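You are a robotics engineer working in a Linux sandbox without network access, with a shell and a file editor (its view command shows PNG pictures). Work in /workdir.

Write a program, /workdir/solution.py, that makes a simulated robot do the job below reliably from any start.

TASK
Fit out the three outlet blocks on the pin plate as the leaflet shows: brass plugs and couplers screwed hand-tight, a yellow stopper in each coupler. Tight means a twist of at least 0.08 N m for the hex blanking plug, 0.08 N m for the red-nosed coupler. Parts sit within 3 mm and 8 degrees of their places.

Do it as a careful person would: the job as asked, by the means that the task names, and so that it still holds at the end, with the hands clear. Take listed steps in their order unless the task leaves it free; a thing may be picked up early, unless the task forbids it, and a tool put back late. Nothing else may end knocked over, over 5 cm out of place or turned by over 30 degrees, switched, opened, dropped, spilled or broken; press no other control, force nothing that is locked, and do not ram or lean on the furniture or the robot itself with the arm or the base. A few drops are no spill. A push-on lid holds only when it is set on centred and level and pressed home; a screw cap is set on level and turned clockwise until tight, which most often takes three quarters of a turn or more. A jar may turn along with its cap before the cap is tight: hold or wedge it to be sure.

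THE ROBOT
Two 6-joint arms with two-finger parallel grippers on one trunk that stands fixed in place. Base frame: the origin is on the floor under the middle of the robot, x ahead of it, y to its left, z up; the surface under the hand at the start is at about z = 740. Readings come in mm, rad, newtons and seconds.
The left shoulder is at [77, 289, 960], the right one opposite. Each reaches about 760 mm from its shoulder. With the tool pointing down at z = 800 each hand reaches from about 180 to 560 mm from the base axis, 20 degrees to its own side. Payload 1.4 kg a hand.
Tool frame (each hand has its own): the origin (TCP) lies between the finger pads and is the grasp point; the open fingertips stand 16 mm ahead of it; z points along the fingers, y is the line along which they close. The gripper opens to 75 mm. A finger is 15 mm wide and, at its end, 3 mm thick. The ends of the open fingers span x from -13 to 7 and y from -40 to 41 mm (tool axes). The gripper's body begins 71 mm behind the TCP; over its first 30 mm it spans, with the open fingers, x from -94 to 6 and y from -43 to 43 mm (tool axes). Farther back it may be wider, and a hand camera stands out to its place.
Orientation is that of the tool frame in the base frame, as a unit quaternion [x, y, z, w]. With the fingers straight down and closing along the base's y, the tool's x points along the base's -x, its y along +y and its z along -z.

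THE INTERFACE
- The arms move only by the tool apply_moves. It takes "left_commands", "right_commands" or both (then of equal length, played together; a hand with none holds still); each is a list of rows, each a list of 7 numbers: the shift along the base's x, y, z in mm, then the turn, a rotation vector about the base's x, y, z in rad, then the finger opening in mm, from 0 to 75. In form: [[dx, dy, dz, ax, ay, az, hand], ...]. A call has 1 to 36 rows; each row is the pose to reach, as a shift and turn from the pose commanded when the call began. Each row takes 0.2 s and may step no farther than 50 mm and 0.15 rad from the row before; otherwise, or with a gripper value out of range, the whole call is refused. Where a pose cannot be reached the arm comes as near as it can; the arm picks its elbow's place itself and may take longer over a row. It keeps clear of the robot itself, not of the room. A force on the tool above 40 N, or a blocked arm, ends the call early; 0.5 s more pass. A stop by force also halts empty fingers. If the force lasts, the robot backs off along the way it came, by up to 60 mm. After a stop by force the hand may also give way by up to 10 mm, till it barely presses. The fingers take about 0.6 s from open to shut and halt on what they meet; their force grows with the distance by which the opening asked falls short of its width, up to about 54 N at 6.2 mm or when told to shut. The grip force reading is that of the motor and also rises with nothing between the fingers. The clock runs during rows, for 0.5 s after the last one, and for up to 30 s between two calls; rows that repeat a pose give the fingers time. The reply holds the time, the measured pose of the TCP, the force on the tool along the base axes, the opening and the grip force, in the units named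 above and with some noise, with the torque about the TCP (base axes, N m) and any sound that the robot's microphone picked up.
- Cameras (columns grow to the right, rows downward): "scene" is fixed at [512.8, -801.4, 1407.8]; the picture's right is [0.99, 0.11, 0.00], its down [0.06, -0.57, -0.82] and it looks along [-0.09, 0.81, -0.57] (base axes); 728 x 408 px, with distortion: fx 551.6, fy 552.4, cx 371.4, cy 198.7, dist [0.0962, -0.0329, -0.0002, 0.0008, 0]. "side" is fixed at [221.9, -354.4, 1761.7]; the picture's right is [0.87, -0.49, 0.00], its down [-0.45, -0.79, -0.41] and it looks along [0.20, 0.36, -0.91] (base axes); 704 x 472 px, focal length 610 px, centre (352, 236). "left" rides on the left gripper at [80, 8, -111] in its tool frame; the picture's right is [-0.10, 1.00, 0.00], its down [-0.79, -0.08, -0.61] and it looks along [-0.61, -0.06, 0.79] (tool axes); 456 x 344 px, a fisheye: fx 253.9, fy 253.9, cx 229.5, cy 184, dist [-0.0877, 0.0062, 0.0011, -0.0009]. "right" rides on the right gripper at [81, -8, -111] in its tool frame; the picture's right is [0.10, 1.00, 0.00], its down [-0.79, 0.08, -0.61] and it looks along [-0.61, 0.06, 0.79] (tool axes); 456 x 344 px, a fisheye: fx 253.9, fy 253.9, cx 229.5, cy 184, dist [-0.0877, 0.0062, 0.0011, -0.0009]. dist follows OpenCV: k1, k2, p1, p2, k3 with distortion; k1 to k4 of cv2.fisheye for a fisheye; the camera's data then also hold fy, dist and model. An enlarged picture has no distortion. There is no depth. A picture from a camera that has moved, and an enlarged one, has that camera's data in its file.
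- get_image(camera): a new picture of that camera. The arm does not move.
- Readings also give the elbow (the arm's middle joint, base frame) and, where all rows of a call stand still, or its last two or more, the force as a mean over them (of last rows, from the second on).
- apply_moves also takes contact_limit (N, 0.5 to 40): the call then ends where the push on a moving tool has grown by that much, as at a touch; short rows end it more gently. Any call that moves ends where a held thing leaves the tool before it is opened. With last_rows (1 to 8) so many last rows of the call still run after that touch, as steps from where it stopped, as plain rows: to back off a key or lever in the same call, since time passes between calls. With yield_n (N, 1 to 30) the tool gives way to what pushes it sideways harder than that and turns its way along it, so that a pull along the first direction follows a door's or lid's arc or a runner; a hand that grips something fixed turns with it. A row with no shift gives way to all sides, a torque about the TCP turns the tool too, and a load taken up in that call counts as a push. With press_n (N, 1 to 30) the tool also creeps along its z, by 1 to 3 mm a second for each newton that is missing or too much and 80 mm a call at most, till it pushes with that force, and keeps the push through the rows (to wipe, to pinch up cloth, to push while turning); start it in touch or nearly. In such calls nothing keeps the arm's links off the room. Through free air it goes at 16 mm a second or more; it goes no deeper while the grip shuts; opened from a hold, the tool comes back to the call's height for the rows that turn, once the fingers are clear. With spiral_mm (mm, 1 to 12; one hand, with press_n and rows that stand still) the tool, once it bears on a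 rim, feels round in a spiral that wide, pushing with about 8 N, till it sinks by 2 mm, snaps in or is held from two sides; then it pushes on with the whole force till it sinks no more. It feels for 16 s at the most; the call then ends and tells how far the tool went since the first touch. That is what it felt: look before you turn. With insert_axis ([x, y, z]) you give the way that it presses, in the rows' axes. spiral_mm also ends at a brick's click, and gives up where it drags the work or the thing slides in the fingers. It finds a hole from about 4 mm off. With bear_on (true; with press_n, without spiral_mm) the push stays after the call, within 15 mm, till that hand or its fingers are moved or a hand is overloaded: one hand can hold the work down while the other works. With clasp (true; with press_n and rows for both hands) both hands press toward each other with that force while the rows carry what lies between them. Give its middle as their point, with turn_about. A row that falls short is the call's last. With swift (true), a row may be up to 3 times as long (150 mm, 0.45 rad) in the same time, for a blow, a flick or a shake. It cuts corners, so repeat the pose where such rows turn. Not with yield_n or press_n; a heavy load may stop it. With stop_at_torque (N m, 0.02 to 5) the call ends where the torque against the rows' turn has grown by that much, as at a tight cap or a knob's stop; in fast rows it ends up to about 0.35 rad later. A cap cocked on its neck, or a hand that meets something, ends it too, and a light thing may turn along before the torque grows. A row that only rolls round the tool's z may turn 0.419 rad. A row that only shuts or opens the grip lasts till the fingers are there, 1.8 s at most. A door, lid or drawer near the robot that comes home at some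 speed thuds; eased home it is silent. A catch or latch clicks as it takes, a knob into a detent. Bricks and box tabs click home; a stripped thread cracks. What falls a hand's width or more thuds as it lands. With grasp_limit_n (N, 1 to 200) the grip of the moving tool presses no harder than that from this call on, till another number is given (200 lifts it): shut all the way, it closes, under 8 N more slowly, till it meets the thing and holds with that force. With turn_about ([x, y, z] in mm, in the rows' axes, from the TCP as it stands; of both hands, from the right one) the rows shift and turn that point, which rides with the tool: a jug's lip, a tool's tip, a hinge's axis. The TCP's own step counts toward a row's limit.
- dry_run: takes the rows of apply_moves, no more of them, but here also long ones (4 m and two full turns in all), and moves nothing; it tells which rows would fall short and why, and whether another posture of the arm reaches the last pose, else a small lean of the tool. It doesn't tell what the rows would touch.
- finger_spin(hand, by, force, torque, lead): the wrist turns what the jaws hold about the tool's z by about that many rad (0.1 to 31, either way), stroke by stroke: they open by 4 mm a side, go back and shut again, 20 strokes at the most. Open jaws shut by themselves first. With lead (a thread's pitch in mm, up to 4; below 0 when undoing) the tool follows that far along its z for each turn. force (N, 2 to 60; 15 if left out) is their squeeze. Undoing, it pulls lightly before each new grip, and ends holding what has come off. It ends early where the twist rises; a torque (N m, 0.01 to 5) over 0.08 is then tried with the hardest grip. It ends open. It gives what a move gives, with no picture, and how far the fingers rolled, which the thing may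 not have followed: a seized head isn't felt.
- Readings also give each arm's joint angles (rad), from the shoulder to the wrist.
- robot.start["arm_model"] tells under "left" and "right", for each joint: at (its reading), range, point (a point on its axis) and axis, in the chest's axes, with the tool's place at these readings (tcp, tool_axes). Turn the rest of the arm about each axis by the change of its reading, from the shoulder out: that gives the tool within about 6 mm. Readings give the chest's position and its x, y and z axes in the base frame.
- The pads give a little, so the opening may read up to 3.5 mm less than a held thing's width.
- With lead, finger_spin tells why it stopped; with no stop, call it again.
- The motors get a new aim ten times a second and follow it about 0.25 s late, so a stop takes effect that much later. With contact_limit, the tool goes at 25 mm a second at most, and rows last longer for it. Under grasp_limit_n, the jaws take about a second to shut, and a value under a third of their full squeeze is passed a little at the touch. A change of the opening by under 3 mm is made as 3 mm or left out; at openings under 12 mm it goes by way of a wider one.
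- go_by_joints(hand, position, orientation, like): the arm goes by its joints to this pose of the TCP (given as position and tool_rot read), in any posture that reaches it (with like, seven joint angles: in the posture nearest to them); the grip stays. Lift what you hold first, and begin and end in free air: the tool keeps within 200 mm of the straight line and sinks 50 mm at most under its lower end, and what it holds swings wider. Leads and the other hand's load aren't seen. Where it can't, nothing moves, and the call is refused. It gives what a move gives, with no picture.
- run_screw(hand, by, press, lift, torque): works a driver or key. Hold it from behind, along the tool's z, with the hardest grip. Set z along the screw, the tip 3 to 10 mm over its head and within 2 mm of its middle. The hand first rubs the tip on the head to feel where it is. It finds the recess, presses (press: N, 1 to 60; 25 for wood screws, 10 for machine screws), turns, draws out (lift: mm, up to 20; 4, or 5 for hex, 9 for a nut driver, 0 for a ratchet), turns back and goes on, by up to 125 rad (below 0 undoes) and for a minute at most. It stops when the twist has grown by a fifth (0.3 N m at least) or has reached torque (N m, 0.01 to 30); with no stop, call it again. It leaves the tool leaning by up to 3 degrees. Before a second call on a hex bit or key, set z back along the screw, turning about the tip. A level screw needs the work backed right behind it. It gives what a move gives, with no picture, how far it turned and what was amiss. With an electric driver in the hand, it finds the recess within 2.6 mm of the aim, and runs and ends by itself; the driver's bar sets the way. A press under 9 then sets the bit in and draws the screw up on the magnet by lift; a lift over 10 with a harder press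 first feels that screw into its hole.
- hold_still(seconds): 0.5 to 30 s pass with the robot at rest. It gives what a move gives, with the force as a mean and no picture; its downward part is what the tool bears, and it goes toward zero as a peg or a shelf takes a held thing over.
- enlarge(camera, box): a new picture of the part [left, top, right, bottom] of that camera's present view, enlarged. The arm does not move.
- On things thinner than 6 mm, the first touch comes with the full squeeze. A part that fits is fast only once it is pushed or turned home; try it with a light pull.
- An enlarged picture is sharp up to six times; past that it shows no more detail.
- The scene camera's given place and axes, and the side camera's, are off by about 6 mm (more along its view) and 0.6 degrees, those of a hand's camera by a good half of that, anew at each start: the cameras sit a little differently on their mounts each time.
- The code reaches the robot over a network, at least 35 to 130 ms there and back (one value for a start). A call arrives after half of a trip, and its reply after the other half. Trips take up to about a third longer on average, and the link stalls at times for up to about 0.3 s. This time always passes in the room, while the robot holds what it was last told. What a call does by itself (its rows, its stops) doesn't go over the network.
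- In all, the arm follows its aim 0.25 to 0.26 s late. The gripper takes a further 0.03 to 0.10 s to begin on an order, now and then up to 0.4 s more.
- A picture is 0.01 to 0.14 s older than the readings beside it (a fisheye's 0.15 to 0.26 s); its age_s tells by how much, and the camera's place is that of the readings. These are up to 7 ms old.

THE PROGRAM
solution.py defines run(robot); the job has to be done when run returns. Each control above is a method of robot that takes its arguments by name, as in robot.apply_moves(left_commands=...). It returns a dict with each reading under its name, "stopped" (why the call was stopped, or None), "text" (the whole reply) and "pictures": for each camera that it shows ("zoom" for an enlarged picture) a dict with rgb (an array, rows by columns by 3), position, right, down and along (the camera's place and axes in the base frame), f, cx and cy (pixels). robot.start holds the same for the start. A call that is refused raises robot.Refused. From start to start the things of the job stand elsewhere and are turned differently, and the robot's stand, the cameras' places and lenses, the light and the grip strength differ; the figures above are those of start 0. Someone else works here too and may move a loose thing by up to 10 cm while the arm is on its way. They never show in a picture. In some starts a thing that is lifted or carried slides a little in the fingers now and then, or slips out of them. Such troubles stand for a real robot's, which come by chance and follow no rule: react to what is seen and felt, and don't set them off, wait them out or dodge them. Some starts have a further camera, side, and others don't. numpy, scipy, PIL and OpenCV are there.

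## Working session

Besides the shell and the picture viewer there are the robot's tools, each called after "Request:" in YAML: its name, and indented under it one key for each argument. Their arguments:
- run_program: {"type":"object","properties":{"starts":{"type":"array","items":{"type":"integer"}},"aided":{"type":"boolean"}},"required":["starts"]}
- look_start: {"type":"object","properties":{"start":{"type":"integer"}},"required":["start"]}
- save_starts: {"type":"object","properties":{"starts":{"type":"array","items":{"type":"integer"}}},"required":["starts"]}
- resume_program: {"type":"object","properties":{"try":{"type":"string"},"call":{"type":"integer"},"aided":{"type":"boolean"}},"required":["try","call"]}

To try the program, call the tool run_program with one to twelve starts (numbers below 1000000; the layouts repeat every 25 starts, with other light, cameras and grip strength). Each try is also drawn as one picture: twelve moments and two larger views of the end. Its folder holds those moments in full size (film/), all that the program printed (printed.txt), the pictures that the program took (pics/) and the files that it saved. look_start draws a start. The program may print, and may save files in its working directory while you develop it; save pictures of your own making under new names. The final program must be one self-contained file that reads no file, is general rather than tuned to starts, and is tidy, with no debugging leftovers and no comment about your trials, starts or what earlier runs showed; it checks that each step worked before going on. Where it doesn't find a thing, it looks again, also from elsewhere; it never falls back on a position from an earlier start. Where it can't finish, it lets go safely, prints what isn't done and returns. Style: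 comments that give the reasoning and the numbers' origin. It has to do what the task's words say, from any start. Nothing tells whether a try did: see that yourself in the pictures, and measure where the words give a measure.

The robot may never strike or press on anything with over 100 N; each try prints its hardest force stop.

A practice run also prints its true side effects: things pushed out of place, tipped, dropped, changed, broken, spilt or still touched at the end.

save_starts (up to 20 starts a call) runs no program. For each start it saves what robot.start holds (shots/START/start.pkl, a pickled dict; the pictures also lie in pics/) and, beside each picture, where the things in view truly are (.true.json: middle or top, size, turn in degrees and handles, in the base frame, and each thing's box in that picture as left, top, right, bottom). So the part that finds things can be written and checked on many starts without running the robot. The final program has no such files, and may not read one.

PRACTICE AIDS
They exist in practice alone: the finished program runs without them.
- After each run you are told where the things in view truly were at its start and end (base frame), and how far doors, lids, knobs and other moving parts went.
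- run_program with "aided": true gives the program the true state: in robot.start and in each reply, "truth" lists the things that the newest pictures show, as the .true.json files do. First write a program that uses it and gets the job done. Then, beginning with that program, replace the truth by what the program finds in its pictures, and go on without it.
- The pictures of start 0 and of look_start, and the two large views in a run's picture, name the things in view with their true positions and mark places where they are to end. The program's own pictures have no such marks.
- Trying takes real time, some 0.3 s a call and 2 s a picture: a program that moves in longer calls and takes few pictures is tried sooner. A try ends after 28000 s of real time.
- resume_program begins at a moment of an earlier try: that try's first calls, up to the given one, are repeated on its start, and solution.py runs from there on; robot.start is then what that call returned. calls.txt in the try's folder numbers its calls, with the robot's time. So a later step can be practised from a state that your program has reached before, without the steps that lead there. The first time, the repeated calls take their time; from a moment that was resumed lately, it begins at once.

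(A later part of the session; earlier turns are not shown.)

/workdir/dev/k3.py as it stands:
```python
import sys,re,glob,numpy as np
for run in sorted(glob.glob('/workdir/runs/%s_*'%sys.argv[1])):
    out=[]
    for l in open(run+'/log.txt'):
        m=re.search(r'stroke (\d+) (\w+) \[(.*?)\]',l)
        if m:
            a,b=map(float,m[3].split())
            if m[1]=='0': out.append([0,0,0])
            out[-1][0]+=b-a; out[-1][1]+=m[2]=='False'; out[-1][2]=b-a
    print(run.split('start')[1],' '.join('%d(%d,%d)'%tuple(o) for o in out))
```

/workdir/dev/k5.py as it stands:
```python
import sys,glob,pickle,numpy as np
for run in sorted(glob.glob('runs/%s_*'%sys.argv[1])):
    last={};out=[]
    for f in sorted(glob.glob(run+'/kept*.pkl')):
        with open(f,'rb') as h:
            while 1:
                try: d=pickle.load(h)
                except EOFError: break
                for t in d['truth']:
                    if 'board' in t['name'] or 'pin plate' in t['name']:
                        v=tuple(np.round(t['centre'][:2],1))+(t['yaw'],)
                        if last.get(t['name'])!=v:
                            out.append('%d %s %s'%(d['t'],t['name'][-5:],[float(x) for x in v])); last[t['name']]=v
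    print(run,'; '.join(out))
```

Request:
run_program:
  starts: [102,105,107,108,110,111,113,114,115,116,117,120]
  aided: true

```text
start 102: the program ran to its end; ended at 1836 s after 902 calls; force stops 0; side effects: none; picture: runs/040_start102/film.png
truly, at the start (base frame, mm): twin-port outlet block middle [468.0, 285.0, 765.0], turned 0.0 degrees; yellow dust stopper middle [320.0, 20.0, 761.0], turned 159.0 degrees; twin-port outlet block middle [468.0, 372.0, 765.0], turned 0.0 degrees; yellow dust stopper middle [300.0, -58.0, 761.0], turned -165.0 degrees; twin-port outlet block middle [261.0, 141.0, 765.0], turned -166.0 degrees; yellow dust stopper middle [310.0, -200.0, 761.0], turned -90.0 degrees; hex blanking plug middle [565.0, -2.0, 749.0], turned -172.0 degrees; red-nosed coupler middle [480.0, -146.0, 777.0], turned 73.0 degrees; hex blanking plug middle [525.0, -58.0, 763.0], turned 106.0 degrees; red-nosed coupler middle [578.0, 79.0, 750.0], turned 79.0 degrees; hex blanking plug middle [274.0, 51.0, 763.0], turned -149.0 degrees; red-nosed coupler middle [514.0, -237.0, 761.0], turned -80.0 degrees; outlet parts board middle [395.0, 85.0, 749.0], turned -90.0 degrees; pin plate middle [437.0, 85.0, 762.0], turned -90.0 degrees
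truly, at the end (base frame, mm): twin-port outlet block middle [433.0, 170.0, 776.0], turned -1.0 degrees; yellow dust stopper middle [465.0, 169.0, 833.0], turned -139.0 degrees; twin-port outlet block middle [433.0, 85.0, 776.0], turned -1.0 degrees; yellow dust stopper middle [464.0, 85.0, 833.0], turned -106.0 degrees; twin-port outlet block middle [433.0, 0.0, 776.0], turned -1.0 degrees; yellow dust stopper middle [464.0, 0.0, 833.0], turned -166.0 degrees; hex blanking plug middle [425.0, 1.0, 792.0], turned -166.0 degrees; red-nosed coupler middle [465.0, 170.0, 807.0], turned 176.0 degrees; hex blanking plug middle [424.0, 86.0, 792.0], turned 134.0 degrees; red-nosed coupler middle [464.0, 0.0, 807.0], turned -160.0 degrees; hex blanking plug middle [425.0, 171.0, 792.0], turned -76.0 degrees; red-nosed coupler middle [464.0, 85.0, 807.0], turned -65.0 degrees
With the plug of the right outlet: a plug is no longer where it was.

start 105: the program ran to its end; ended at 1914 s after 965 calls; force stops 0; side effects: none; picture: runs/040_start105/film.png
truly, at the start (base frame, mm): twin-port outlet block middle [518.0, 335.0, 765.0], turned 0.0 degrees; yellow dust stopper middle [355.0, -2.0, 761.0], turned -103.0 degrees; twin-port outlet block middle [518.0, 422.0, 765.0], turned 0.0 degrees; yellow dust stopper middle [404.0, 76.0, 761.0], turned 108.0 degrees; twin-port outlet block middle [315.0, 278.0, 765.0], turned 21.0 degrees; yellow dust stopper middle [360.0, -150.0, 761.0], turned -90.0 degrees; hex blanking plug middle [445.0, -40.0, 763.0], turned -90.0 degrees; red-nosed coupler middle [593.0, 28.0, 762.0], turned 25.0 degrees; hex blanking plug middle [627.0, 69.0, 751.0], turned 33.0 degrees; red-nosed coupler middle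 [618.0, -102.0, 750.0], turned -151.0 degrees; hex blanking plug middle [626.0, -171.0, 749.0], turned -97.0 degrees; red-nosed coupler middle [311.0, -105.0, 762.0], turned 23.0 degrees; outlet parts board middle [445.0, 135.0, 749.0], turned -90.0 degrees; pin plate middle [487.0, 135.0, 762.0], turned -90.0 degrees
truly, at the end (base frame, mm): twin-port outlet block middle [483.0, 135.0, 776.0], turned -1.0 degrees; yellow dust stopper middle [515.0, 219.0, 833.0], turned -43.0 degrees; twin-port outlet block middle [482.0, 50.0, 776.0], turned 0.0 degrees; yellow dust stopper middle [514.0, 134.0, 833.0], turned 149.0 degrees; twin-port outlet block middle [483.0, 220.0, 776.0], turned -1.0 degrees; yellow dust stopper middle [514.0, 51.0, 833.0], turned -67.0 degrees; hex blanking plug middle [475.0, 220.0, 792.0], turned 13.0 degrees; red-nosed coupler middle [515.0, 219.0, 807.0], turned 164.0 degrees; hex blanking plug middle [475.0, 135.0, 792.0], turned 135.0 degrees; red-nosed coupler middle [514.0, 50.0, 807.0], turned -76.0 degrees; hex blanking plug middle [474.0, 50.0, 792.0], turned -59.0 degrees; red-nosed coupler middle [515.0, 134.0, 807.0], turned -110.0 degrees

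start 107: the program ran to its end; ended at 2321 s after 1167 calls; force stops 0; side effects: none; picture: runs/040_start107/film.png
truly, at the start (base frame, mm): twin-port outlet block middle [468.0, 185.0, 765.0], turned 0.0 degrees; yellow dust stopper middle [264.0, -204.0, 761.0], turned 162.0 degrees; twin-port outlet block middle [468.0, 272.0, 765.0], turned 0.0 degrees; yellow dust stopper middle [265.0, -135.0, 761.0], turned -1.0 degrees; twin-port outlet block middle [303.0, 281.0, 765.0], turned 86.0 degrees; yellow dust stopper middle [310.0, -300.0, 761.0], turned -90.0 degrees; hex blanking plug middle [587.0, -196.0, 751.0], turned 108.0 degrees; red-nosed coupler middle [575.0, -26.0, 750.0], turned 114.0 degrees; hex blanking plug middle [539.0, -240.0, 763.0], turned -138.0 degrees; red-nosed coupler middle [551.0, -138.0, 760.0], turned 94.0 degrees; hex blanking plug middle [543.0, -311.0, 763.0], turned -150.0 degrees; red-nosed coupler middle [480.0, -300.0, 777.0], turned -90.0 degrees; outlet parts board middle [395.0, -15.0, 749.0], turned -90.0 degrees; pin plate middle [437.0, -15.0, 762.0], turned -90.0 degrees
truly, at the end (base frame, mm): twin-port outlet block middle [434.0, 70.0, 776.0], turned -1.0 degrees; yellow dust stopper middle [465.0, -101.0, 833.0], turned -108.0 degrees; twin-port outlet block middle [433.0, -15.0, 776.0], turned -1.0 degrees; yellow dust stopper middle [466.0, 70.0, 833.0], turned 45.0 degrees; twin-port outlet block middle [433.0, -100.0, 776.0], turned -1.0 degrees; yellow dust stopper middle [465.0, -16.0, 833.0], turned -137.0 degrees; hex blanking plug middle [425.0, -100.0, 792.0], turned 14.0 degrees; red-nosed coupler middle [465.0, -100.0, 807.0], turned -124.0 degrees; hex blanking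 plug middle [426.0, 71.0, 792.0], turned 15.0 degrees; red-nosed coupler middle [465.0, -15.0, 807.0], turned 74.0 degrees; hex blanking plug middle [425.0, -14.0, 792.0], turned -46.0 degrees; red-nosed coupler middle [466.0, 70.0, 807.0], turned -86.0 degrees
With the block of the right outlet: it did not go in.
With the block of the right outlet: it did not go in.
With the block of the right outlet: a block is no longer where it was.
With the coupler of the middle outlet: the fingers have no proper hold of the coupler.
With the coupler of the middle outlet: a coupler is no longer where it was.

start 108: the program ran to its end; ended at 1905 s after 907 calls; force stops 0; side effects: none; picture: runs/040_start108/film.png
truly, at the start (base frame, mm): twin-port outlet block middle [418.0, 285.0, 765.0], turned 0.0 degrees; yellow dust stopper middle [215.0, 9.0, 761.0], turned 163.0 degrees; twin-port outlet block middle [418.0, 372.0, 765.0], turned 0.0 degrees; yellow dust stopper middle [216.0, -40.0, 761.0], turned -75.0 degrees; twin-port outlet block middle [206.0, 289.0, 765.0], turned 171.0 degrees; yellow dust stopper middle [260.0, -200.0, 761.0], turned -90.0 degrees; hex blanking plug middle [345.0, -90.0, 763.0], turned -90.0 degrees; red-nosed coupler middle [482.0, 73.0, 762.0], turned -167.0 degrees; hex blanking plug middle [489.0, -121.0, 763.0], turned 37.0 degrees; red-nosed coupler middle [523.0, 91.0, 750.0], turned 31.0 degrees; hex blanking plug middle [345.0, -200.0, 763.0], turned -90.0 degrees; red-nosed coupler middle [446.0, -282.0, 749.0], turned 94.0 degrees; pin plate middle [387.0, 85.0, 762.0], turned -90.0 degrees; outlet parts board middle [345.0, 85.0, 749.0], turned -90.0 degrees; outlet block leaflet middle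 [682.0, 49.0, 873.0], turned -96.0 degrees
truly, at the end (base frame, mm): twin-port outlet block middle [383.0, 85.0, 776.0], turned -1.0 degrees; yellow dust stopper middle [414.0, 85.0, 833.0], turned 29.0 degrees; twin-port outlet block middle [384.0, 170.0, 776.0], turned -1.0 degrees; yellow dust stopper middle [416.0, 169.0, 833.0], turned -110.0 degrees; twin-port outlet block middle [384.0, 0.0, 776.0], turned -1.0 degrees; yellow dust stopper middle [415.0, -1.0, 833.0], turned -127.0 degrees; hex blanking plug middle [375.0, 170.0, 792.0], turned -16.0 degrees; red-nosed coupler middle [415.0, 85.0, 807.0], turned 39.0 degrees; hex blanking plug middle [375.0, 86.0, 792.0], turned 74.0 degrees; red-nosed coupler middle [415.0, 0.0, 807.0], turned 164.0 degrees; hex blanking plug middle [375.0, 0.0, 792.0], turned 29.0 degrees; red-nosed coupler middle [415.0, 170.0, 807.0], turned 138.0 degrees

start 110: the program ran to its end; ended at 1850 s after 899 calls; force stops 0; side effects: none; picture: runs/040_start110/film.png
truly, at the start (base frame, mm): twin-port outlet block middle [518.0, 335.0, 765.0], turned 0.0 degrees; yellow dust stopper middle [334.0, 2.0, 761.0], turned -55.0 degrees; twin-port outlet block middle [518.0, 422.0, 765.0], turned 0.0 degrees; yellow dust stopper middle [364.0, 42.0, 761.0], turned -130.0 degrees; twin-port outlet block middle [318.0, 295.0, 765.0], turned 116.0 degrees; yellow dust stopper middle [360.0, -150.0, 761.0], turned -90.0 degrees; hex blanking plug middle [613.0, -56.0, 751.0], turned -127.0 degrees; red-nosed coupler middle [630.0, 37.0, 749.0], turned 170.0 degrees; hex blanking plug middle [568.0, -17.0, 763.0], turned 83.0 degrees; red-nosed coupler middle [631.0, 88.0, 749.0], turned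 -156.0 degrees; hex blanking plug middle [255.0, -142.0, 751.0], turned 167.0 degrees; red-nosed coupler middle [627.0, -140.0, 749.0], turned 46.0 degrees; outlet parts board middle [445.0, 135.0, 749.0], turned -90.0 degrees; pin plate middle [487.0, 135.0, 762.0], turned -90.0 degrees
truly, at the end (base frame, mm): twin-port outlet block middle [483.0, 220.0, 776.0], turned -1.0 degrees; yellow dust stopper middle [515.0, 134.0, 833.0], turned -39.0 degrees; twin-port outlet block middle [483.0, 135.0, 776.0], turned -1.0 degrees; yellow dust stopper middle [514.0, 220.0, 833.0], turned -137.0 degrees; twin-port outlet block middle [483.0, 51.0, 776.0], turned -1.0 degrees; yellow dust stopper middle [514.0, 50.0, 833.0], turned -61.0 degrees; hex blanking plug middle [475.0, 135.0, 792.0], turned -16.0 degrees; red-nosed coupler middle [515.0, 135.0, 807.0], turned -11.0 degrees; hex blanking plug middle [475.0, 220.0, 792.0], turned -179.0 degrees; red-nosed coupler middle [515.0, 220.0, 807.0], turned 82.0 degrees; hex blanking plug middle [474.0, 51.0, 792.0], turned 0.0 degrees; red-nosed coupler middle [514.0, 50.0, 807.0], turned 123.0 degrees

start 111: the program ran to its end; ended at 1997 s after 942 calls; force stops 0; side effects: none; picture: runs/040_start111/film.png
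truly, at the start (base frame, mm): twin-port outlet block middle [518.0, 285.0, 765.0], turned 0.0 degrees; yellow dust stopper middle [276.0, -122.0, 749.0], turned -125.0 degrees; twin-port outlet block middle [518.0, 372.0, 765.0], turned 0.0 degrees; yellow dust stopper middle [354.0, -17.0, 761.0], turned 71.0 degrees; twin-port outlet block middle [324.0, 385.0, 765.0], turned 90.0 degrees; yellow dust stopper middle [360.0, -200.0, 761.0], turned -90.0 degrees; hex blanking plug middle [575.0, -22.0, 763.0], turned 166.0 degrees; red-nosed coupler middle [625.0, -75.0, 750.0], turned -66.0 degrees; hex blanking plug middle [445.0, -145.0, 763.0], turned -90.0 degrees; red-nosed coupler middle [579.0, -84.0, 762.0], turned -5.0 degrees; hex blanking plug middle [282.0, -168.0, 751.0], turned 90.0 degrees; red-nosed coupler middle [611.0, -214.0, 750.0], turned -8.0 degrees; outlet parts board middle [445.0, 85.0, 749.0], turned -90.0 degrees; pin plate middle [487.0, 85.0, 762.0], turned -90.0 degrees
truly, at the end (base frame, mm): twin-port outlet block middle [483.0, 85.0, 776.0], turned -1.0 degrees; yellow dust stopper middle [514.0, 169.0, 833.0], turned 17.0 degrees; twin-port outlet block middle [483.0, 0.0, 776.0], turned -1.0 degrees; yellow dust stopper middle [514.0, 84.0, 833.0], turned 34.0 degrees; twin-port outlet block middle [483.0, 170.0, 776.0], turned -1.0 degrees; yellow dust stopper middle [514.0, -1.0, 833.0], turned -38.0 degrees; hex blanking plug middle [474.0, 0.0, 792.0], turned -91.0 degrees; red-nosed coupler middle [515.0, 84.0, 807.0], turned 169.0 degrees; hex blanking plug middle [475.0, 170.0, 792.0], turned -1.0 degrees; red-nosed coupler middle [514.0, -1.0, 807.0], turned 17.0 degrees; hex blanking plug middle [475.0, 85.0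, 792.0], turned 178.0 degrees; red-nosed coupler middle [515.0, 169.0, 807.0], turned -105.0 degrees

start 113: the program ran to its end; ended at 1841 s after 924 calls; force stops 0; side effects: none; picture: runs/040_start113/film.png
truly, at the start (base frame, mm): twin-port outlet block middle [468.0, 285.0, 765.0], turned 0.0 degrees; yellow dust stopper middle [267.0, -139.0, 761.0], turned 140.0 degrees; twin-port outlet block middle [468.0, 372.0, 765.0], turned 0.0 degrees; yellow dust stopper middle [339.0, -26.0, 761.0], turned -134.0 degrees; twin-port outlet block middle [261.0, 388.0, 765.0], turned 36.0 degrees; yellow dust stopper middle [310.0, -200.0, 761.0], turned -90.0 degrees; hex blanking plug middle [575.0, -158.0, 751.0], turned 162.0 degrees; red-nosed coupler middle [572.0, -68.0, 749.0], turned -123.0 degrees; hex blanking plug middle [541.0, 60.0, 763.0], turned 171.0 degrees; red-nosed coupler middle [533.0, -156.0, 762.0], turned 169.0 degrees; hex blanking plug middle [208.0, -233.0, 751.0], turned 122.0 degrees; red-nosed coupler middle [477.0, -279.0, 749.0], turned 88.0 degrees; outlet parts board middle [395.0, 85.0, 749.0], turned -90.0 degrees; pin plate middle [437.0, 85.0, 762.0], turned -90.0 degrees; outlet block leaflet middle [734.0, 19.0, 873.0], turned -94.0 degrees
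truly, at the end (base frame, mm): twin-port outlet block middle [434.0, 170.0, 776.0], turned -1.0 degrees; yellow dust stopper middle [466.0, 84.0, 833.0], turned -170.0 degrees; twin-port outlet block middle [434.0, 85.0, 776.0], turned -1.0 degrees; yellow dust stopper middle [466.0, 170.0, 833.0], turned -16.0 degrees; twin-port outlet block middle [433.0, 0.0, 776.0], turned -1.0 degrees; yellow dust stopper middle [465.0, -1.0, 833.0], turned -148.0 degrees; hex blanking plug middle [425.0, 85.0, 792.0], turned -15.0 degrees; red-nosed coupler middle [466.0, 169.0, 807.0], turned -157.0 degrees; hex blanking plug middle [426.0, 170.0, 792.0], turned -136.0 degrees; red-nosed coupler middle [465.0, -1.0, 807.0], turned -148.0 degrees; hex blanking plug middle [425.0, 0.0, 792.0], turned -16.0 degrees; red-nosed coupler middle [465.0, 85.0, 807.0], turned 82.0 degrees

start 114: the program ran to its end; ended at 1922 s after 922 calls; force stops 0; side effects: none; picture: runs/040_start114/film.png
truly, at the start (base frame, mm): twin-port outlet block middle [518.0, 285.0, 765.0], turned 0.0 degrees; yellow dust stopper middle [401.0, 7.0, 761.0], turned 36.0 degrees; twin-port outlet block middle [518.0, 372.0, 765.0], turned 0.0 degrees; yellow dust stopper middle [297.0, -120.0, 761.0], turned -81.0 degrees; twin-port outlet block middle [327.0, 31.0, 765.0], turned 103.0 degrees; yellow dust stopper middle [360.0, -200.0, 761.0], turned -90.0 degrees; hex blanking plug middle [572.0, 31.0, 763.0], turned 30.0 degrees; red-nosed coupler middle [624.0, -154.0, 750.0], turned -144.0 degrees; hex blanking plug middle [607.0, -64.0, 751.0], turned -112.0 degrees; red-nosed coupler middle [580.0, -127.0, 762.0], turned -19.0 degrees; hex blanking plug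 middle [283.0, -194.0, 751.0], turned -38.0 degrees; red-nosed coupler middle [444.0, -201.0, 777.0], turned -113.0 degrees; outlet parts board middle [445.0, 85.0, 749.0], turned -90.0 degrees; pin plate middle [487.0, 85.0, 762.0], turned -90.0 degrees
truly, at the end (base frame, mm): twin-port outlet block middle [484.0, 85.0, 776.0], turned 1.0 degrees; yellow dust stopper middle [515.0, 86.0, 833.0], turned 60.0 degrees; twin-port outlet block middle [483.0, 170.0, 776.0], turned 0.0 degrees; yellow dust stopper middle [515.0, 169.0, 833.0], turned -37.0 degrees; twin-port outlet block middle [485.0, 0.0, 776.0], turned 1.0 degrees; yellow dust stopper middle [517.0, 1.0, 833.0], turned 23.0 degrees; hex blanking plug middle [475.0, 170.0, 792.0], turned 60.0 degrees; red-nosed coupler middle [517.0, 1.0, 807.0], turned 89.0 degrees; hex blanking plug middle [477.0, 0.0, 792.0], turned -61.0 degrees; red-nosed coupler middle [516.0, 86.0, 807.0], turned 89.0 degrees; hex blanking plug middle [476.0, 85.0, 792.0], turned -180.0 degrees; red-nosed coupler middle [515.0, 170.0, 807.0], turned -154.0 degrees

start 115: the program ran to its end; ended at 1961 s after 947 calls; force stops 0; side effects: none; picture: runs/040_start115/film.png
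truly, at the start (base frame, mm): twin-port outlet block middle [468.0, 235.0, 765.0], turned 0.0 degrees; yellow dust stopper middle [271.0, -101.0, 761.0], turned 146.0 degrees; twin-port outlet block middle [468.0, 322.0, 765.0], turned 0.0 degrees; yellow dust stopper middle [310.0, -195.0, 761.0], turned -90.0 degrees; twin-port outlet block middle [306.0, 222.0, 765.0], turned 109.0 degrees; yellow dust stopper middle [310.0, -250.0, 761.0], turned -90.0 degrees; hex blanking plug middle [571.0, -77.0, 751.0], turned 176.0 degrees; red-nosed coupler middle [570.0, -3.0, 750.0], turned 140.0 degrees; hex blanking plug middle [395.0, -195.0, 763.0], turned -90.0 degrees; red-nosed coupler middle [577.0, -219.0, 750.0], turned -116.0 degrees; hex blanking plug middle [462.0, -288.0, 763.0], turned -87.0 degrees; red-nosed coupler middle [553.0, -311.0, 749.0], turned -67.0 degrees; pin plate middle [437.0, 35.0, 762.0], turned -90.0 degrees; outlet parts board middle [395.0, 35.0, 749.0], turned -90.0 degrees
truly, at the end (base frame, mm): twin-port outlet block middle [432.0, 36.0, 776.0], turned 0.0 degrees; yellow dust stopper middle [465.0, 120.0, 833.0], turned -158.0 degrees; twin-port outlet block middle [433.0, 120.0, 776.0], turned -1.0 degrees; yellow dust stopper middle [464.0, 36.0, 833.0], turned -76.0 degrees; twin-port outlet block middle [433.0, -50.0, 776.0], turned -1.0 degrees; yellow dust stopper middle [465.0, -50.0, 833.0], turned 128.0 degrees; hex blanking plug middle [425.0, -50.0, 792.0], turned -91.0 degrees; red-nosed coupler middle [465.0, -50.0, 807.0], turned 119.0 degrees; hex blanking plug middle [425.0, 121.0, 792.0], turned -15.0 degrees; red-nosed coupler middle [465.0, 120.0, 807.0], turned 14.0 degrees; hex blanking plug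 middle [424.0, 36.0, 792.0], turned 0.0 degrees; red-nosed coupler middle [464.0, 36.0, 807.0], turned -66.0 degrees

start 116: the program ran to its end; ended at 1819 s after 904 calls; force stops 0; side effects: none; picture: runs/040_start116/film.png
truly, at the start (base frame, mm): twin-port outlet block middle [418.0, 185.0, 765.0], turned 0.0 degrees; yellow dust stopper middle [175.0, -199.0, 749.0], turned 101.0 degrees; twin-port outlet block middle [418.0, 272.0, 765.0], turned 0.0 degrees; yellow dust stopper middle [266.0, -82.0, 761.0], turned 30.0 degrees; twin-port outlet block middle [190.0, 152.0, 764.0], turned 104.0 degrees; yellow dust stopper middle [260.0, -300.0, 761.0], turned -90.0 degrees; hex blanking plug middle [512.0, -144.0, 751.0], turned 123.0 degrees; red-nosed coupler middle [525.0, -62.0, 749.0], turned 16.0 degrees; hex blanking plug middle [345.0, -245.0, 763.0], turned -90.0 degrees; red-nosed coupler middle [482.0, -274.0, 762.0], turned -19.0 degrees; hex blanking plug middle [181.0, -352.0, 749.0], turned 96.0 degrees; red-nosed coupler middle [430.0, -300.0, 777.0], turned -90.0 degrees; outlet parts board middle [345.0, -15.0, 749.0], turned -90.0 degrees; pin plate middle [387.0, -15.0, 762.0], turned -90.0 degrees; outlet block leaflet middle [672.0, -36.0, 873.0], turned -90.0 degrees
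truly, at the end (base frame, mm): twin-port outlet block middle [383.0, -15.0, 776.0], turned -1.0 degrees; yellow dust stopper middle [414.0, -101.0, 833.0], turned 26.0 degrees; twin-port outlet block middle [383.0, 71.0, 776.0], turned -1.0 degrees; yellow dust stopper middle [414.0, 70.0, 833.0], turned 94.0 degrees; twin-port outlet block middle [383.0, -100.0, 776.0], turned -1.0 degrees; yellow dust stopper middle [414.0, -15.0, 833.0], turned 30.0 degrees; hex blanking plug middle [375.0, 71.0, 792.0], turned -166.0 degrees; red-nosed coupler middle [414.0, -100.0, 807.0], turned 114.0 degrees; hex blanking plug middle [375.0, -14.0, 792.0], turned -31.0 degrees; red-nosed coupler middle [415.0, -15.0, 807.0], turned -106.0 degrees; hex blanking plug middle [374.0, -100.0, 792.0], turned -106.0 degrees; red-nosed coupler middle [415.0, 70.0, 807.0], turned -7.0 degrees

start 117: the program ran to its end; ended at 2028 s after 1016 calls; force stops 0; side effects: none; picture: runs/040_start117/film.png
truly, at the start (base frame, mm): twin-port outlet block middle [468.0, 135.0, 765.0], turned 0.0 degrees; yellow dust stopper middle [212.0, -156.0, 749.0], turned 87.0 degrees; twin-port outlet block middle [468.0, 222.0, 765.0], turned 0.0 degrees; yellow dust stopper middle [317.0, -173.0, 761.0], turned -3.0 degrees; twin-port outlet block middle [254.0, 89.0, 765.0], turned 0.0 degrees; yellow dust stopper middle [310.0, -350.0, 761.0], turned -90.0 degrees; hex blanking plug middle [556.0, -126.0, 751.0], turned 3.0 degrees; red-nosed coupler middle [519.0, -176.0, 762.0], turned -126.0 degrees; hex blanking plug middle [580.0, -248.0, 751.0], turned 70.0 degrees; red-nosed coupler middle [534.0, -259.0, 761.0], turned 145.0 degrees; hex blanking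 plug middle [271.0, -82.0, 763.0], turned -118.0 degrees; red-nosed coupler middle [204.0, -296.0, 749.0], turned 154.0 degrees; outlet parts board middle [395.0, -65.0, 749.0], turned -90.0 degrees; pin plate middle [437.0, -65.0, 762.0], turned -90.0 degrees
truly, at the end (base frame, mm): twin-port outlet block middle [433.0, 21.0, 776.0], turned -1.0 degrees; yellow dust stopper middle [464.0, -150.0, 833.0], turned -50.0 degrees; twin-port outlet block middle [433.0, -150.0, 776.0], turned -1.0 degrees; yellow dust stopper middle [465.0, 20.0, 833.0], turned 87.0 degrees; twin-port outlet block middle [433.0, -65.0, 776.0], turned -1.0 degrees; yellow dust stopper middle [464.0, -66.0, 833.0], turned 14.0 degrees; hex blanking plug middle [425.0, -149.0, 792.0], turned 134.0 degrees; red-nosed coupler middle [465.0, 20.0, 807.0], turned 94.0 degrees; hex blanking plug middle [425.0, -64.0, 792.0], turned -166.0 degrees; red-nosed coupler middle [465.0, -65.0, 807.0], turned -134.0 degrees; hex blanking plug middle [425.0, 21.0, 792.0], turned -16.0 degrees; red-nosed coupler middle [465.0, -150.0, 807.0], turned 72.0 degrees
With the block of the right outlet: a block is no longer where it was.

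start 120: the program ran to its end; ended at 1884 s after 907 calls; force stops 0; side effects: none; picture: runs/040_start120/film.png
truly, at the start (base frame, mm): twin-port outlet block middle [418.0, 235.0, 765.0], turned 0.0 degrees; yellow dust stopper middle [215.0, -128.0, 761.0], turned 147.0 degrees; twin-port outlet block middle [418.0, 322.0, 765.0], turned 0.0 degrees; yellow dust stopper middle [252.0, -51.0, 761.0], turned -115.0 degrees; twin-port outlet block middle [221.0, 66.0, 765.0], turned -151.0 degrees; yellow dust stopper middle [260.0, -250.0, 761.0], turned -90.0 degrees; hex blanking plug middle [505.0, -133.0, 751.0], turned -116.0 degrees; red-nosed coupler middle [530.0, -222.0, 750.0], turned -161.0 degrees; hex blanking plug middle [529.0, -69.0, 751.0], turned 139.0 degrees; red-nosed coupler middle [521.0, 2.0, 750.0], turned 35.0 degrees; hex blanking plug middle [275.0, -284.0, 763.0], turned 9.0 degrees; red-nosed coupler middle [209.0, -233.0, 762.0], turned -11.0 degrees; pin plate middle [387.0, 35.0, 762.0], turned -90.0 degrees; outlet parts board middle [345.0, 35.0, 749.0], turned -90.0 degrees; outlet block leaflet middle [685.0, 26.0, 873.0], turned -90.0 degrees
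truly, at the end (base frame, mm): twin-port outlet block middle [383.0, 120.0, 776.0], turned -1.0 degrees; yellow dust stopper middle [414.0, -49.0, 833.0], turned -81.0 degrees; twin-port outlet block middle [383.0, 35.0, 776.0], turned -1.0 degrees; yellow dust stopper middle [415.0, 120.0, 833.0], turned -60.0 degrees; twin-port outlet block middle [383.0, -49.0, 776.0], turned -1.0 degrees; yellow dust stopper middle [414.0, 34.0, 833.0], turned -67.0 degrees; hex blanking plug middle [375.0, -49.0, 792.0], turned 18.0 degrees; red-nosed coupler middle [415.0, 120.0, 807.0], turned -84.0 degrees; hex blanking plug middle [375.0, 121.0, 792.0], turned -151.0 degrees; red-nosed coupler middle [415.0, 35.0, 807.0], turned 133.0 degrees; hex blanking plug middle [375.0, 36.0, 792.0], turned -166.0 degrees; red-nosed coupler middle [415.0, -50.0, 807.0], turned -133.0 degrees
With the block of the right outlet: the arm stopped: stopped in row 10 (left hand): the held thing left the tool; the commanded pose is now the measured one.
With the stopper of the right outlet: it stands proud.
```

```bash
cd /workdir && grep -H -e TROUBLE -e 'TRUE NEW' -e CRASH runs/040_*/log.txt | cut -c1-170 | head -40; python3 dev/k3.py 040; python3 dev/k5.py 040 | awk -F';' 'NF>2'
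```

```text
runs/040_start102/log.txt: 756 TRUE NEW PLACE plug [ -89. -196.  769.] tilt 0
runs/040_start102/log.txt: 759 TROUBLE a plug is no longer where it was 
runs/040_start107/log.txt: 362 TROUBLE it did not go in 
runs/040_start107/log.txt: 420 TROUBLE it did not go in 
runs/040_start107/log.txt: 454 TRUE NEW PLACE block [-69.  66. 765.] tilt 0
runs/040_start107/log.txt: 459 TROUBLE a block is no longer where it was 
runs/040_start107/log.txt:1593 TRUE NEW PLACE coupler [157.   5. 759.] tilt 61
runs/040_start107/log.txt:1601 TROUBLE the fingers have no proper hold of the coupler 
runs/040_start107/log.txt:1613 TROUBLE a coupler is no longer where it was 
runs/040_start117/log.txt: 211 TRUE NEW PLACE block [  8. 254. 765.] tilt 0
runs/040_start117/log.txt: 214 TROUBLE a block is no longer where it was 
runs/040_start120/log.txt: 196 TRUE NEW PLACE block [-111.   39.  765.] tilt 0
runs/040_start120/log.txt: 198 TROUBLE the arm stopped: stopped in row 10 (left hand): the held thing left the tool; the commanded pose is now the measured one 
runs/040_start120/log.txt:1863 TROUBLE it stands proud 
102 1084(2,1) 1084(2,1) 1083(2,0) 1085(2,3) 1093(2,8) 1079(2,1)
105 1085(2,1) 1084(2,1) 1082(2,1) 1084(2,1) 1092(2,2) 1079(2,1)
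107 1083(2,0) 1084(2,0) 1084(2,0) 1086(2,2) 120(0,120) 1095(2,2) 1085(2,2)
108 1083(2,0) 1083(2,0) 1084(2,0) 1082(2,10) 1101(2,1) 1087(2,0)
110 1082(2,0) 1083(2,0) 1083(2,1) 1093(2,1) 1078(2,3) 1093(2,16)
111 1082(2,0) 1084(2,0) 1067(2,0) 1100(2,1) 1082(2,4) 1085(2,3)
113 1083(2,0) 1084(2,1) 1084(2,0) 1087(2,1) 1082(2,2) 1079(2,0)
114 1084(2,2) 1084(2,1) 1086(2,2) 1089(2,0) 1083(2,2) 1092(2,8)
115 1083(2,0) 1098(2,1) 1083(2,0) 1089(2,1) 1083(2,1) 1211(2,1)
116 1083(2,0) 1083(2,0) 1085(2,0) 1084(2,2) 1084(2,0) 1084(2,1)
117 1084(2,1) 1082(2,0) 1083(2,0) 1086(2,2) 1089(2,2) 1088(2,0)
120 1084(2,1) 1084(2,0) 1079(2,2) 1086(2,2) 1087(2,1) 1093(2,2)
runs/040_start114 3 board [445.0, 85.0, -90.0]; 3 plate [487.0, 85.0, -90.0]; 876 plate [488.0, 85.0, -90.0]; 1758 plate [488.0, 85.0, -89.0]
```

```bash
cd /workdir && cat dev/lg.sh; dev/lg.sh 040_start107 255 460 locate travel | cut -c1-230 | head -90
```

```text
#!/bin/bash
# lg.sh run from_t to_t [extra grep -v patterns]
r=$1; a=$2; b=$3; shift 3
awk -v a=$a -v b=$b '$1+0>=a && $1+0<=b' /workdir/runs/$r/log.txt | grep -v -e swept -e ' scan ' -e 'travel' -e checkpoint "${@/#/-e}" | sed -e 's/  */ /g' -e 's/\[ /[/g' -e 's/ \]/]/g' | cut -c1-190
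 258 gauge [0.72, 0.67, 0.6] shift [-0.2 0. 0.] turn [-0.1 -0.4 -0.2] pinch [-4.7 -0.1 11.1] w 50.60 block at [38.8 0.9 779.9] tilt 0 dir 0 | true block off [0.8 0.9 -0.1] yaw -1 tilt 0
 258 register [0.9 0.9 -6.2] tilt [-0.4 -0.2] yaw 0.35
 260 gauge [0.68, 0.63, 0.56] shift [-0.2 -0. 0.] turn [0.1 -0. -0.1] pinch [-4.9 -0.1 11.1] w 50.60 block at [38.6 0.9 774.4] tilt 0 dir 1 | true block off [0.6 0.9 -1.6] yaw -1 tilt 0
 260 register [1. 0.8 -9.7] tilt [-0.3 -0.2] yaw 0.50
 271 inspect 0.75 [0. -0. 0.1] slant 0.72 block at [37.9 -0. 776.6] tilt 0 dir -1 | true block off [-0.1 -0. 0.6] yaw -1 tilt 0
 271 SLOT 2 the block of the right outlet
 271 pick left cost 1.50 block at [-91.3 300.8 763.4] tilt 1 dir 86 | true block off [0.7 4.8 -1.6] yaw 86 tilt 0 yaw 86 lean 30 cant 0 pinch [-3. 0. 11.] axis [-0.5 0. -0.9]
 277 again [0.79, 0.8] block at [-92.5 298. 763.7] tilt 1 dir 86 | true block off [-0.5 2. -1.3] yaw 86 tilt 0 moved [-1.2 -2.8 0.3]
 277 take cost 1.42 yaw 86 lean 30 cant 0 pinch [-3. 0. 11.] axis [-0.5 0. -0.9]
 282 again [0.78] block at [-92.1 298.7 764.2] tilt 1 dir 86 | true block off [-0.1 2.7 -0.8] yaw 86 tilt 0 moved [0.5 0.6 0.5]
 284 at grasp [0.8 -1.6 0.4]
 286 shut [0.6 -1.3 0.3] w 50.60
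 289 gauge [0.51, 0.46, 0.39] shift [-0. 0. 0.1] turn [0.1 -0.3 0.1] pinch [-2.7 -0. 11.6] w 50.60 block at [-94.9 299.4 832.3] tilt 1 dir 85 | true block off [-1.9 3.4 0.3] yaw 86 tilt 0
 289 release cost 3.37 fit 0.89
 289 fit the block of the right outlet left yaw 0 lean 30 cant 0
 296 gauge [0.61, 0.55, 0.49] shift [-0.1 -0.3 0.1] turn [0.1 -0.8 0.1] pinch [-2.9 0.3 11.5] w 50.60 block at [37.6 -84.3 847.5] tilt 1 dir 0 | true block off [1.6 0.7 -0.5] yaw 1 tilt 0
 300 gauge [0.66, 0.62, 0.55] shift [-0.1 0.1 0.2] turn [-0.1 -0.2 -0.] pinch [-3.1 0.2 11.5] w 50.60 block at [39. -86.5 801.] tilt 1 dir -0 | true block off [2. 0.5 -1.] yaw 1 tilt 0
 300 register [1.4 -1.6 15.4] tilt [-0.4 0.2] yaw 0.24
 305 gauge [0.66, 0.59, 0.52] shift [-0.2 0. 0.2] turn [-0.1 -0. -0.] pinch [-3.3 0.1 11.6] w 50.60 block at [38. -84.8 784.9] tilt 0 dir 0 | true block off [3. 1.2 -1.1] yaw 0 tilt 1
 305 register [-0.2 -0.4 -0.3] tilt [0. -0.1] yaw 0.15
 307 slide 1 [1.3 1. -0.7]
 309 slide 1.50 [1.1 2. -0.8]
 310 gauge [0.65, 0.61, 0.54] shift [-0.1 -0.1 0.4] turn [-0.1 -0.2 -0.2] pinch [-3.6 0.2 11.8] w 50.60 block at [39.1 -84. 784.5] tilt 1 dir 0 | true block off [4.1 1. -1.5] yaw 0 tilt 0
 310 register [0.4 0.2 -0.9] tilt [-0.8 0.] yaw 0.22
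 313 slide 1 [-1.7 -1.5 -0.9]
 314 slide 1.50 [-2.5 -2.4 -0.8]
 316 gauge [0.66, 0.61, 0.54] shift [-0.2 -0.1 0.2] turn [0.1 0. 0.1] pinch [-3.8 0.3 11.9] w 50.60 block at [36.6 -86.3 784.5] tilt 1 dir -0 | true block off [1.6 -1.3 -1.5] yaw 0 tilt 1
 316 register [0.3 0. -0.8] tilt [-0.5 0.3] yaw 0.02
 318 slide 1 [-1.1 -0.1 -0.9]
 320 slide 1.50 [-1.8 -0.8 -0.7]
 321 slide 2 [-3. -0.8 -0.4]
 322 slide 2.60 [-3.9 -1.5 -0.3]
 324 gauge [0.63, 0.57, 0.5] shift [-0.2 0.1 0.1] turn [0.1 0.2 -0.1] pinch [-4. 0.2 11.9] w 50.60 block at [35.8 -85. 785.5] tilt 0 dir -0 | true block off [2.8 -0. -1.5] yaw 0 tilt 1
 324 register [-2.2 0.3 -0.3] tilt [0.5 -0.1] yaw 0.11
 326 slide 1 [2.2 0.3 -0.7]
 328 slide 1.50 [3.8 -0. -0.8]
 329 slide 2 [4.8 -0.6 -0.4]
 331 gauge [0.64, 0.59, 0.52] shift [0.2 -0.1 0.2] turn [0. -0.4 -0.] pinch [-4. 0.3 12.1] w 50.60 block at [41.7 -86.1 784.4] tilt 1 dir 0 | true block off [4.7 1.9 -1.6] yaw 0 tilt 1
 331 register [2.3 -2.9 -1.] tilt [-1.1 0.5] yaw 0.08
 333 slide 1 [0.5 -1.3 -1.2]
 335 slide 1.50 [-0.4 -0.2 -1.]
 336 slide 2 [-1.1 0.5 -1.2]
 338 slide 2.60 [-2.4 2.5 -0.9]
 339 slide 3.20 [-3.9 4.4 -1.1]
 340 gauge [0.6, 0.5, 0.43] shift [-0.2 -0.1 -0.1] turn [0.3 0.8 0.2] pinch [-4. 0.5 12.] w 50.60 block at [31.2 -78.1 783.3] tilt 2 dir -0 | true block off [2.2 -0.1 -1.7] yaw 0 tilt 3
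 340 register [-6.6 7.1 -2.5] tilt [1.9 -1.6] yaw -0.49
 343 slide 1 [-4.5 3.3 -1.6]
 344 slide 1.50 [-4.3 3.5 -1.9]
 346 slide 2 [-2.9 0.8 -1.4]
 347 slide 2.60 [-2.7 -1.1 -1.3]
 348 slide 3.20 [-1.8 -2.7 -0.7]
 350 slide 4.20 [10.1 -20.9 3.5]
 351 gauge [0.52, 0.26, 0.19] shift [0.2 0.3 0.2] turn [-0.1 -0.4 0.1] pinch [-4. 0.2 12.2] w 50.60 block at [44.7 -102.5 783.9] tilt 4 dir -0 | true block off [4.7 0.5 -1.1] yaw 0 tilt 4
 351 register [6. -18.8 -1.8] tilt [-2. 3.6] yaw -0.42
 354 slide 1 [2.2 -6.1 -2.1]
 355 slide 1.50 [2.1 -6.1 -2.2]
 357 slide 2 [-0.3 -5.1 -2.2]
 358 slide 2.60 [-1. -4.6 -2.3]
 359 slide 3.20 [-1.2 -4.2 -2.6]
 361 slide 4.20 [-1.5 -3.6 -2.7]
 362 TROUBLE it did not go in 
 366 release cost 3.31 fit 0.91
 366 fit the block of the right outlet left yaw 0 lean 29 cant 0
 368 gauge [0.62, 0.57, 0.5] shift [-0.2 -0.2 -0.4] turn [-0. 0.2 0.] pinch [-3.9 0.4 11.8] w 50.60 block at [37.2 -86.5 848.8] tilt 0 dir -0 | true block off [2.2 0.5 -1.2] yaw 0 tilt 1
 372 gauge [0.66, 0.61, 0.54] shift [-0.2 0. 0.4] turn [-0.2 -0.2 -0.1] pinch [-4.2 0.3 12.] w 50.60 block at [39.2 -86.4 799.8] tilt 0 dir 0 | true block off [3.2 -0.4 -1.2] yaw 1 tilt 1
 372 register [1.6 -1.3 14.] tilt [-0.2 -0.1] yaw 0.52
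 376 gauge [0.65, 0.6, 0.53] shift [-0.1 0.1 0.1] turn [0. -0.1 -0.] pinch [-4.4 0.2 12.] w 50.60 block at [38.7 -86.6 784.2] tilt 0 dir -0 | true block off [2.7 -0.6 -1.8] yaw 0 tilt 1
 376 register [1.9 -1. -1.] tilt [-0.3 0.4] yaw 0.08
 379 slide 1 [0.1 -1.3 -1.6]
 380 slide 1.50 [-0.3 -1.7 -1.5]
 382 slide 2 [-2.2 -0.2 -0.8]
 383 gauge [0.63, 0.57, 0.5] shift [-0.1 -0.1 0.1] turn [0.1 0.1 -0.1] pinch [-4.5 0.3 12.] w 50.60 block at [36.5 -84.6 785.1] tilt 0 dir 0 | true block off [2.5 -0.6 -1.9] yaw 0 tilt 1
 383 register [-0.8 1.4 -0.4] tilt [0.5 -0.] yaw 0.12
 386 slide 1 [0.8 -0.9 -0.7]
 387 slide 1.50 [2.2 -3.2 -0.6]
 388 gauge [0.63, 0.53, 0.46] shift [-0.1 -0.1 0.3] turn [-0.1 -0.3 0.1] pinch [-4.7 0.4 12.2] w 50.60 block at [40.1 -87.3 784.3] tilt 1 dir 0 | true block off [4.1 0.7 -1.7] yaw 0 tilt 1
 388 register [2.2 -2.8 -1.3] tilt [-0.6 0.7] yaw 0.19
 391 slide 1 [0.2 -0.1 -1.1]
 392 slide 1.50 [-0.2 0.1 -1.3]
 394 slide 2 [-0.6 1.6 -0.9]
 395 slide 2.60 [-1.7 3.2 -0.9]
 397 gauge [0.62, 0.57, 0.5] shift [-0.1 0.1 0.] turn [0.1 0.3 -0.1] pinch [-4.8 0.3 12.2] w 50.60 block at [36.8 -82.3 785.3] tilt 1 dir 0 | true block off [4.8 0.7 -1.7] yaw 1 tilt 1
 397 register [-1.6 2.4 -0.4] tilt [0.6 -0.4] yaw 0.36
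 399 slide 1 [-0.3 -1.3 -0.5]
 401 slide 1.50 [1.8 -4.7 -1.]
 402 gauge [0.63, 0.57, 0.5] shift [-0.2 -0.1 0.3] turn [-0.1 -0.3 -0.1] pinch [-5.1 0.4 12.3] w 50.60 block at [39.8 -89.5 784.2] tilt 1 dir 0 | true block off [3.8 -0.5 -1.8] yaw 0 tilt 1
 402 register [2.2 -4.5 -1.3] tilt [-0.4 1.] yaw 0.28
 405 slide 1 [2.5 -2.7 -1.7]
 406 slide 1.50 [-0.4 1.4 -1.5]
 407 slide 2 [-1.5 2.9 -1.1]
```

```bash
cd /workdir && dev/lg.sh 040_start107 1530 1616 travel | cut -c1-230 | head -60; echo ------; dev/lg.sh 040_start120 1810 1885 travel locate | cut -c1-230 | head -50
```

```text
1530 down [1.3 -1.3 -0.2] [0.3 0.2 -0.4]
1537 locate right True 206 0.45 surprise 1.17 moved [-0.1 -0.4 -0.3]
1537 again [np.float64(0.63), np.float64(0.32)] coupler at [57.7 -260.7 783.3] tilt 0 dir 150 | true coupler off [-0.3 0.3 0.3] yaw 114 tilt 0 moved [0.2 -1.2 0.2]
1537 pick right cost 1.31 coupler at [57.7 -260.7 783.3] tilt 0 dir 150 | true coupler off [-0.3 0.3 0.3] yaw 114 tilt 0 yaw -0 lean 20 cant -0 pinch [-0. 0. 35.8] axis [-0.3 0. -0.9]
1553 locate right True 425 0.92 surprise 1.69 moved [-0.7 -1. 0.]
1553 again [np.float64(0.65), np.float64(0.65)] coupler at [58.3 -261. 782.7] tilt 1 dir -5 | true coupler off [0.3 0. -0.3] yaw 114 tilt 0 moved [0.6 -0.3 -0.6]
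1553 take cost 1.31 yaw -5 lean 20 cant -0 pinch [-0. 0. 35.8] axis [-0.3 0. -0.9]
1557 locate right True 317 0.92 surprise 1.03 moved [0.2 -0.4 -0.3]
1557 again [np.float64(0.61)] coupler at [57.8 -261. 783.5] tilt 0 dir -4 | true coupler off [-0.2 0. 0.5] yaw 114 tilt 0 moved [-0.5 0. 0.8]
1560 at grasp [0.3 0.5 0.8]
1561 shut [0.3 1.2 0.4] w 18.70
1564 gauge [0.48, 0.42, 0.35] shift [-0.5 -0.1 -0.3] turn [-0. -0. 0.] pinch [0.1 0.2 35.9] w 18.70 coupler at [57.2 -262.4 850.9] tilt 1 dir 85 | true coupler off [0.2 -1.4 1.9] yaw 114 til
1564 release cost 3.86 fit 1.22
1564 fit the coupler of the middle outlet right yaw 90 lean 20 cant -0
1572 locate right True 406 0.88 surprise 2.54 moved [0.7 -1.7 -0.2]
1572 gauge [0.57, 0.53, 0.46] shift [-0. 0. 0.] turn [0. 0. -0.] pinch [0. 0.2 35.9] w 18.70 coupler at [69.8 -2.5 877.5] tilt 0 dir -180 | true coupler off [-0.2 -0.5 1.5] yaw -152 tilt 0
1575 locate right True 316 0.85 surprise 0.88 moved [0.1 -0.2 -0.4]
1575 gauge [0.51, 0.46, 0.39] shift [-0. 0. 0.] turn [-0. 0.1 0.] pinch [0. 0.2 35.9] w 18.70 coupler at [70.3 0.1 827.8] tilt 0 dir -180 | true coupler off [-0.7 0.1 1.8] yaw -152 tilt 1
1575 locate right True 114 0.94 surprise 2.38 moved [0.7 -0.6 1.]
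1575 register [0.9 -0.9 14.2] tilt [0.1 0.6] yaw -178.86
1580 gauge [0.49, 0.45, 0.38] shift [0. 0. 0.] turn [0. 0.1 -0.] pinch [0. 0.3 35.9] w 18.70 coupler at [70.8 0.5 815.7] tilt 0 dir 180 | true coupler off [0.8 -1.5 1.7] yaw -153 tilt 1
1580 locate right True 93 0.89 surprise 0.88 moved [-0.5 1.1 0.5]
1580 register [0.5 1.5 1.6] tilt [-0.3 0.] yaw -179.73
1582 slide 1 [0.9 1.6 -0.1]
1583 slide 1.50 [1. 0.7 -0.4]
1584 slide 2 [0.7 0. -0.3]
1586 slide 2.60 [-0. -5.9 -3.]
1587 gauge [0.33, 0.38, 0.31] shift [0.9 -0.3 0.8] turn [0.8 1.3 -0.3] pinch [-0. 1.4 38.6] w 18.30 coupler at [70.4 -4.3 811.] tilt 2 dir 180 | true coupler off [0.4 -1.3 -0.] yaw -159 tilt
1587 locate right True 67 0.88 surprise 1.76 moved [-0.4 0.5 0.]
1587 register [0.5 -4.8 -3.6] tilt [-1. 2.1] yaw 178.95
1592 stroke 0 True [0. 120.] height 4.06 [-3.2 1.4 3.4] w 18.30 T [0.6 0.6 -0.2] lag [0. 1.2 0.5 -0.1 0.6 0.3]
1593 TRUE NEW PLACE coupler [157. 5. 759.] tilt 61
1601 TROUBLE the fingers have no proper hold of the coupler 
1609 locate right True 395 0.94 surprise 2.11 moved [-1.2 1.1 -0.7]
1609 locate right True 36 0.64 surprise 2.82 moved [0.5 -0.1 -0.]
1609 inspect -0.10 [-0.8 0.3 -1.9] slant 0.76 coupler at [69.2 0.3 805.2] tilt 0 dir 65 | true plug off [40.2 1.3 13.2] yaw -45 tilt 0
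1613 locate right True 308 0.92 surprise 1.16 moved [0.4 0. -0.5]
1613 locate right True 90 0.99 surprise 1.71 moved [0.2 -0. 0.2]
1613 inspect -0.07 [-0.1 0.6 -4.4] slant 0.62 coupler at [69.9 0.6 802.7] tilt 0 dir 67 | true block off [31.9 1.6 26.7] yaw 0 tilt 0
1613 TROUBLE a coupler is no longer where it was 
1616 view right [8.9 -114.5 987.4] gain 21.78 unseen 24
1616 locate right True 462 0.93 surprise 0.83 moved [-0.7 0.7 -0.1]
------
1816 again [np.float64(0.77), np.float64(0.77)] stopper at [-132. -162.7 763.] tilt 0 dir -12 | true stopper off [-2. 0.3 2.] yaw 147 tilt 0 moved [-1.8 -0.2 -0.3]
1816 take cost 0.64 yaw 3 lean 0 cant 0 pinch [0. 0. 16.5] axis [0. 0. -1.]
1820 again [np.float64(0.75)] stopper at [-130.5 -162.6 762.1] tilt 0 dir -15 | true stopper off [-0.5 0.4 1.1] yaw 147 tilt 0 moved [1.5 0. -0.9]
1823 at grasp [-1.7 -0.2 -0.8]
1825 shut [-1.5 -0.2 -0.8] w 17.10
1829 gauge [0.65, 0.59, 0.49] shift [-0.5 0.1 -0.3] turn [0. -0. 0.] pinch [-0.1 2. 15.4] w 17.10 stopper at [-96.5 -161.3 832.3] tilt 0 dir 93 | true stopper off [-0.5 -1.3 1.3] yaw 147 til
1829 release cost 2.57 fit 0.87
1829 fit the stopper of the right outlet right yaw 135 lean -0 cant 0
1839 gauge [0.58, 0.52, 0.44] shift [0. 0.1 0.] turn [0. -0. 0.] pinch [-0.2 2. 15.4] w 17.10 stopper at [67.9 -86.6 899.1] tilt 1 dir -136 | true stopper off [-0.1 0.4 1.1] yaw -81 tilt 1
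1842 gauge [0.59, 0.54, 0.47] shift [-0. -0. -0.] turn [-0. -0. -0.] pinch [-0.1 2. 15.4] w 17.10 stopper at [69. -84.6 854.1] tilt 0 dir -135 | true stopper off [-0. 0.4 1.1] yaw -80 tilt 0
1842 register [-0. -0.1 13.] tilt [0.6 -0.3] yaw -133.46
1847 gauge [0.55, 0.5, 0.38] shift [0. 0. 0.] turn [0. 0.1 0.] pinch [-0.1 1.9 15.5] w 17.10 stopper at [69.4 -85.5 838.6] tilt 0 dir -135 | true stopper off [0.4 -0.5 1.6] yaw -82 tilt 0
1847 register [-0.1 -0.4 -3.] tilt [-0. -0.1] yaw -134.98
1849 slide 1 [-0.3 1.3 -6.2]
1850 gauge [0.56, 0.51, 0.37] shift [0. -0. 0.] turn [0. 0. 0.] pinch [-0.1 1.9 15.5] w 17.10 stopper at [69.3 -84.2 834.8] tilt 0 dir -135 | true stopper off [0.3 -0.2 1.8] yaw -81 tilt 0
1850 register [0.1 0. -7.1] tilt [0.1 -0.1] yaw -135.39
1852 gauge [0.56, 0.51, 0.37] shift [-0. 0. -0.] turn [0. 0. -0.] pinch [-0.1 2. 15.5] w 17.10 stopper at [70.3 -84.7 833.7] tilt 0 dir -135 | true stopper off [1.3 -0.7 0.7] yaw -81 tilt 0
1852 register [0.1 -0.1 -7.4] tilt [0.3 -0.4] yaw -135.22
1863 bolder 68 0.42
1863 inspect 0.79 [-0.5 -0. 2.2] slant 0.65 stopper at [69.5 -85. 835.9] tilt 1 dir -130 | true stopper off [0.5 -1. 2.9] yaw -81 tilt 0
1863 TROUBLE it stands proud 
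1867 bolder 58 0.39
1867 inspect 0.80 [-0.4 -0. 1.9] slant 0.64 stopper at [69.6 -85. 835.6] tilt 1 dir -0 | true stopper off [0.6 -1. 2.6] yaw -81 tilt 0
1867 SLOT 9 the stopper of the left outlet
1875 inspect 0.74 [0.2 -0.1 0.] slant 0.69 stopper at [70.2 84.9 833.7] tilt 0 dir 7 | true stopper off [0.2 -0.1 0.7] yaw -60 tilt 0
1875 SLOT 10 the stopper of the middle outlet
1879 inspect 0.75 [-0.1 0.1 -0.1] slant 0.68 stopper at [69.9 0.1 833.6] tilt 0 dir 10 | true stopper off [0.9 1.1 0.6] yaw -67 tilt 0
1884 END
```

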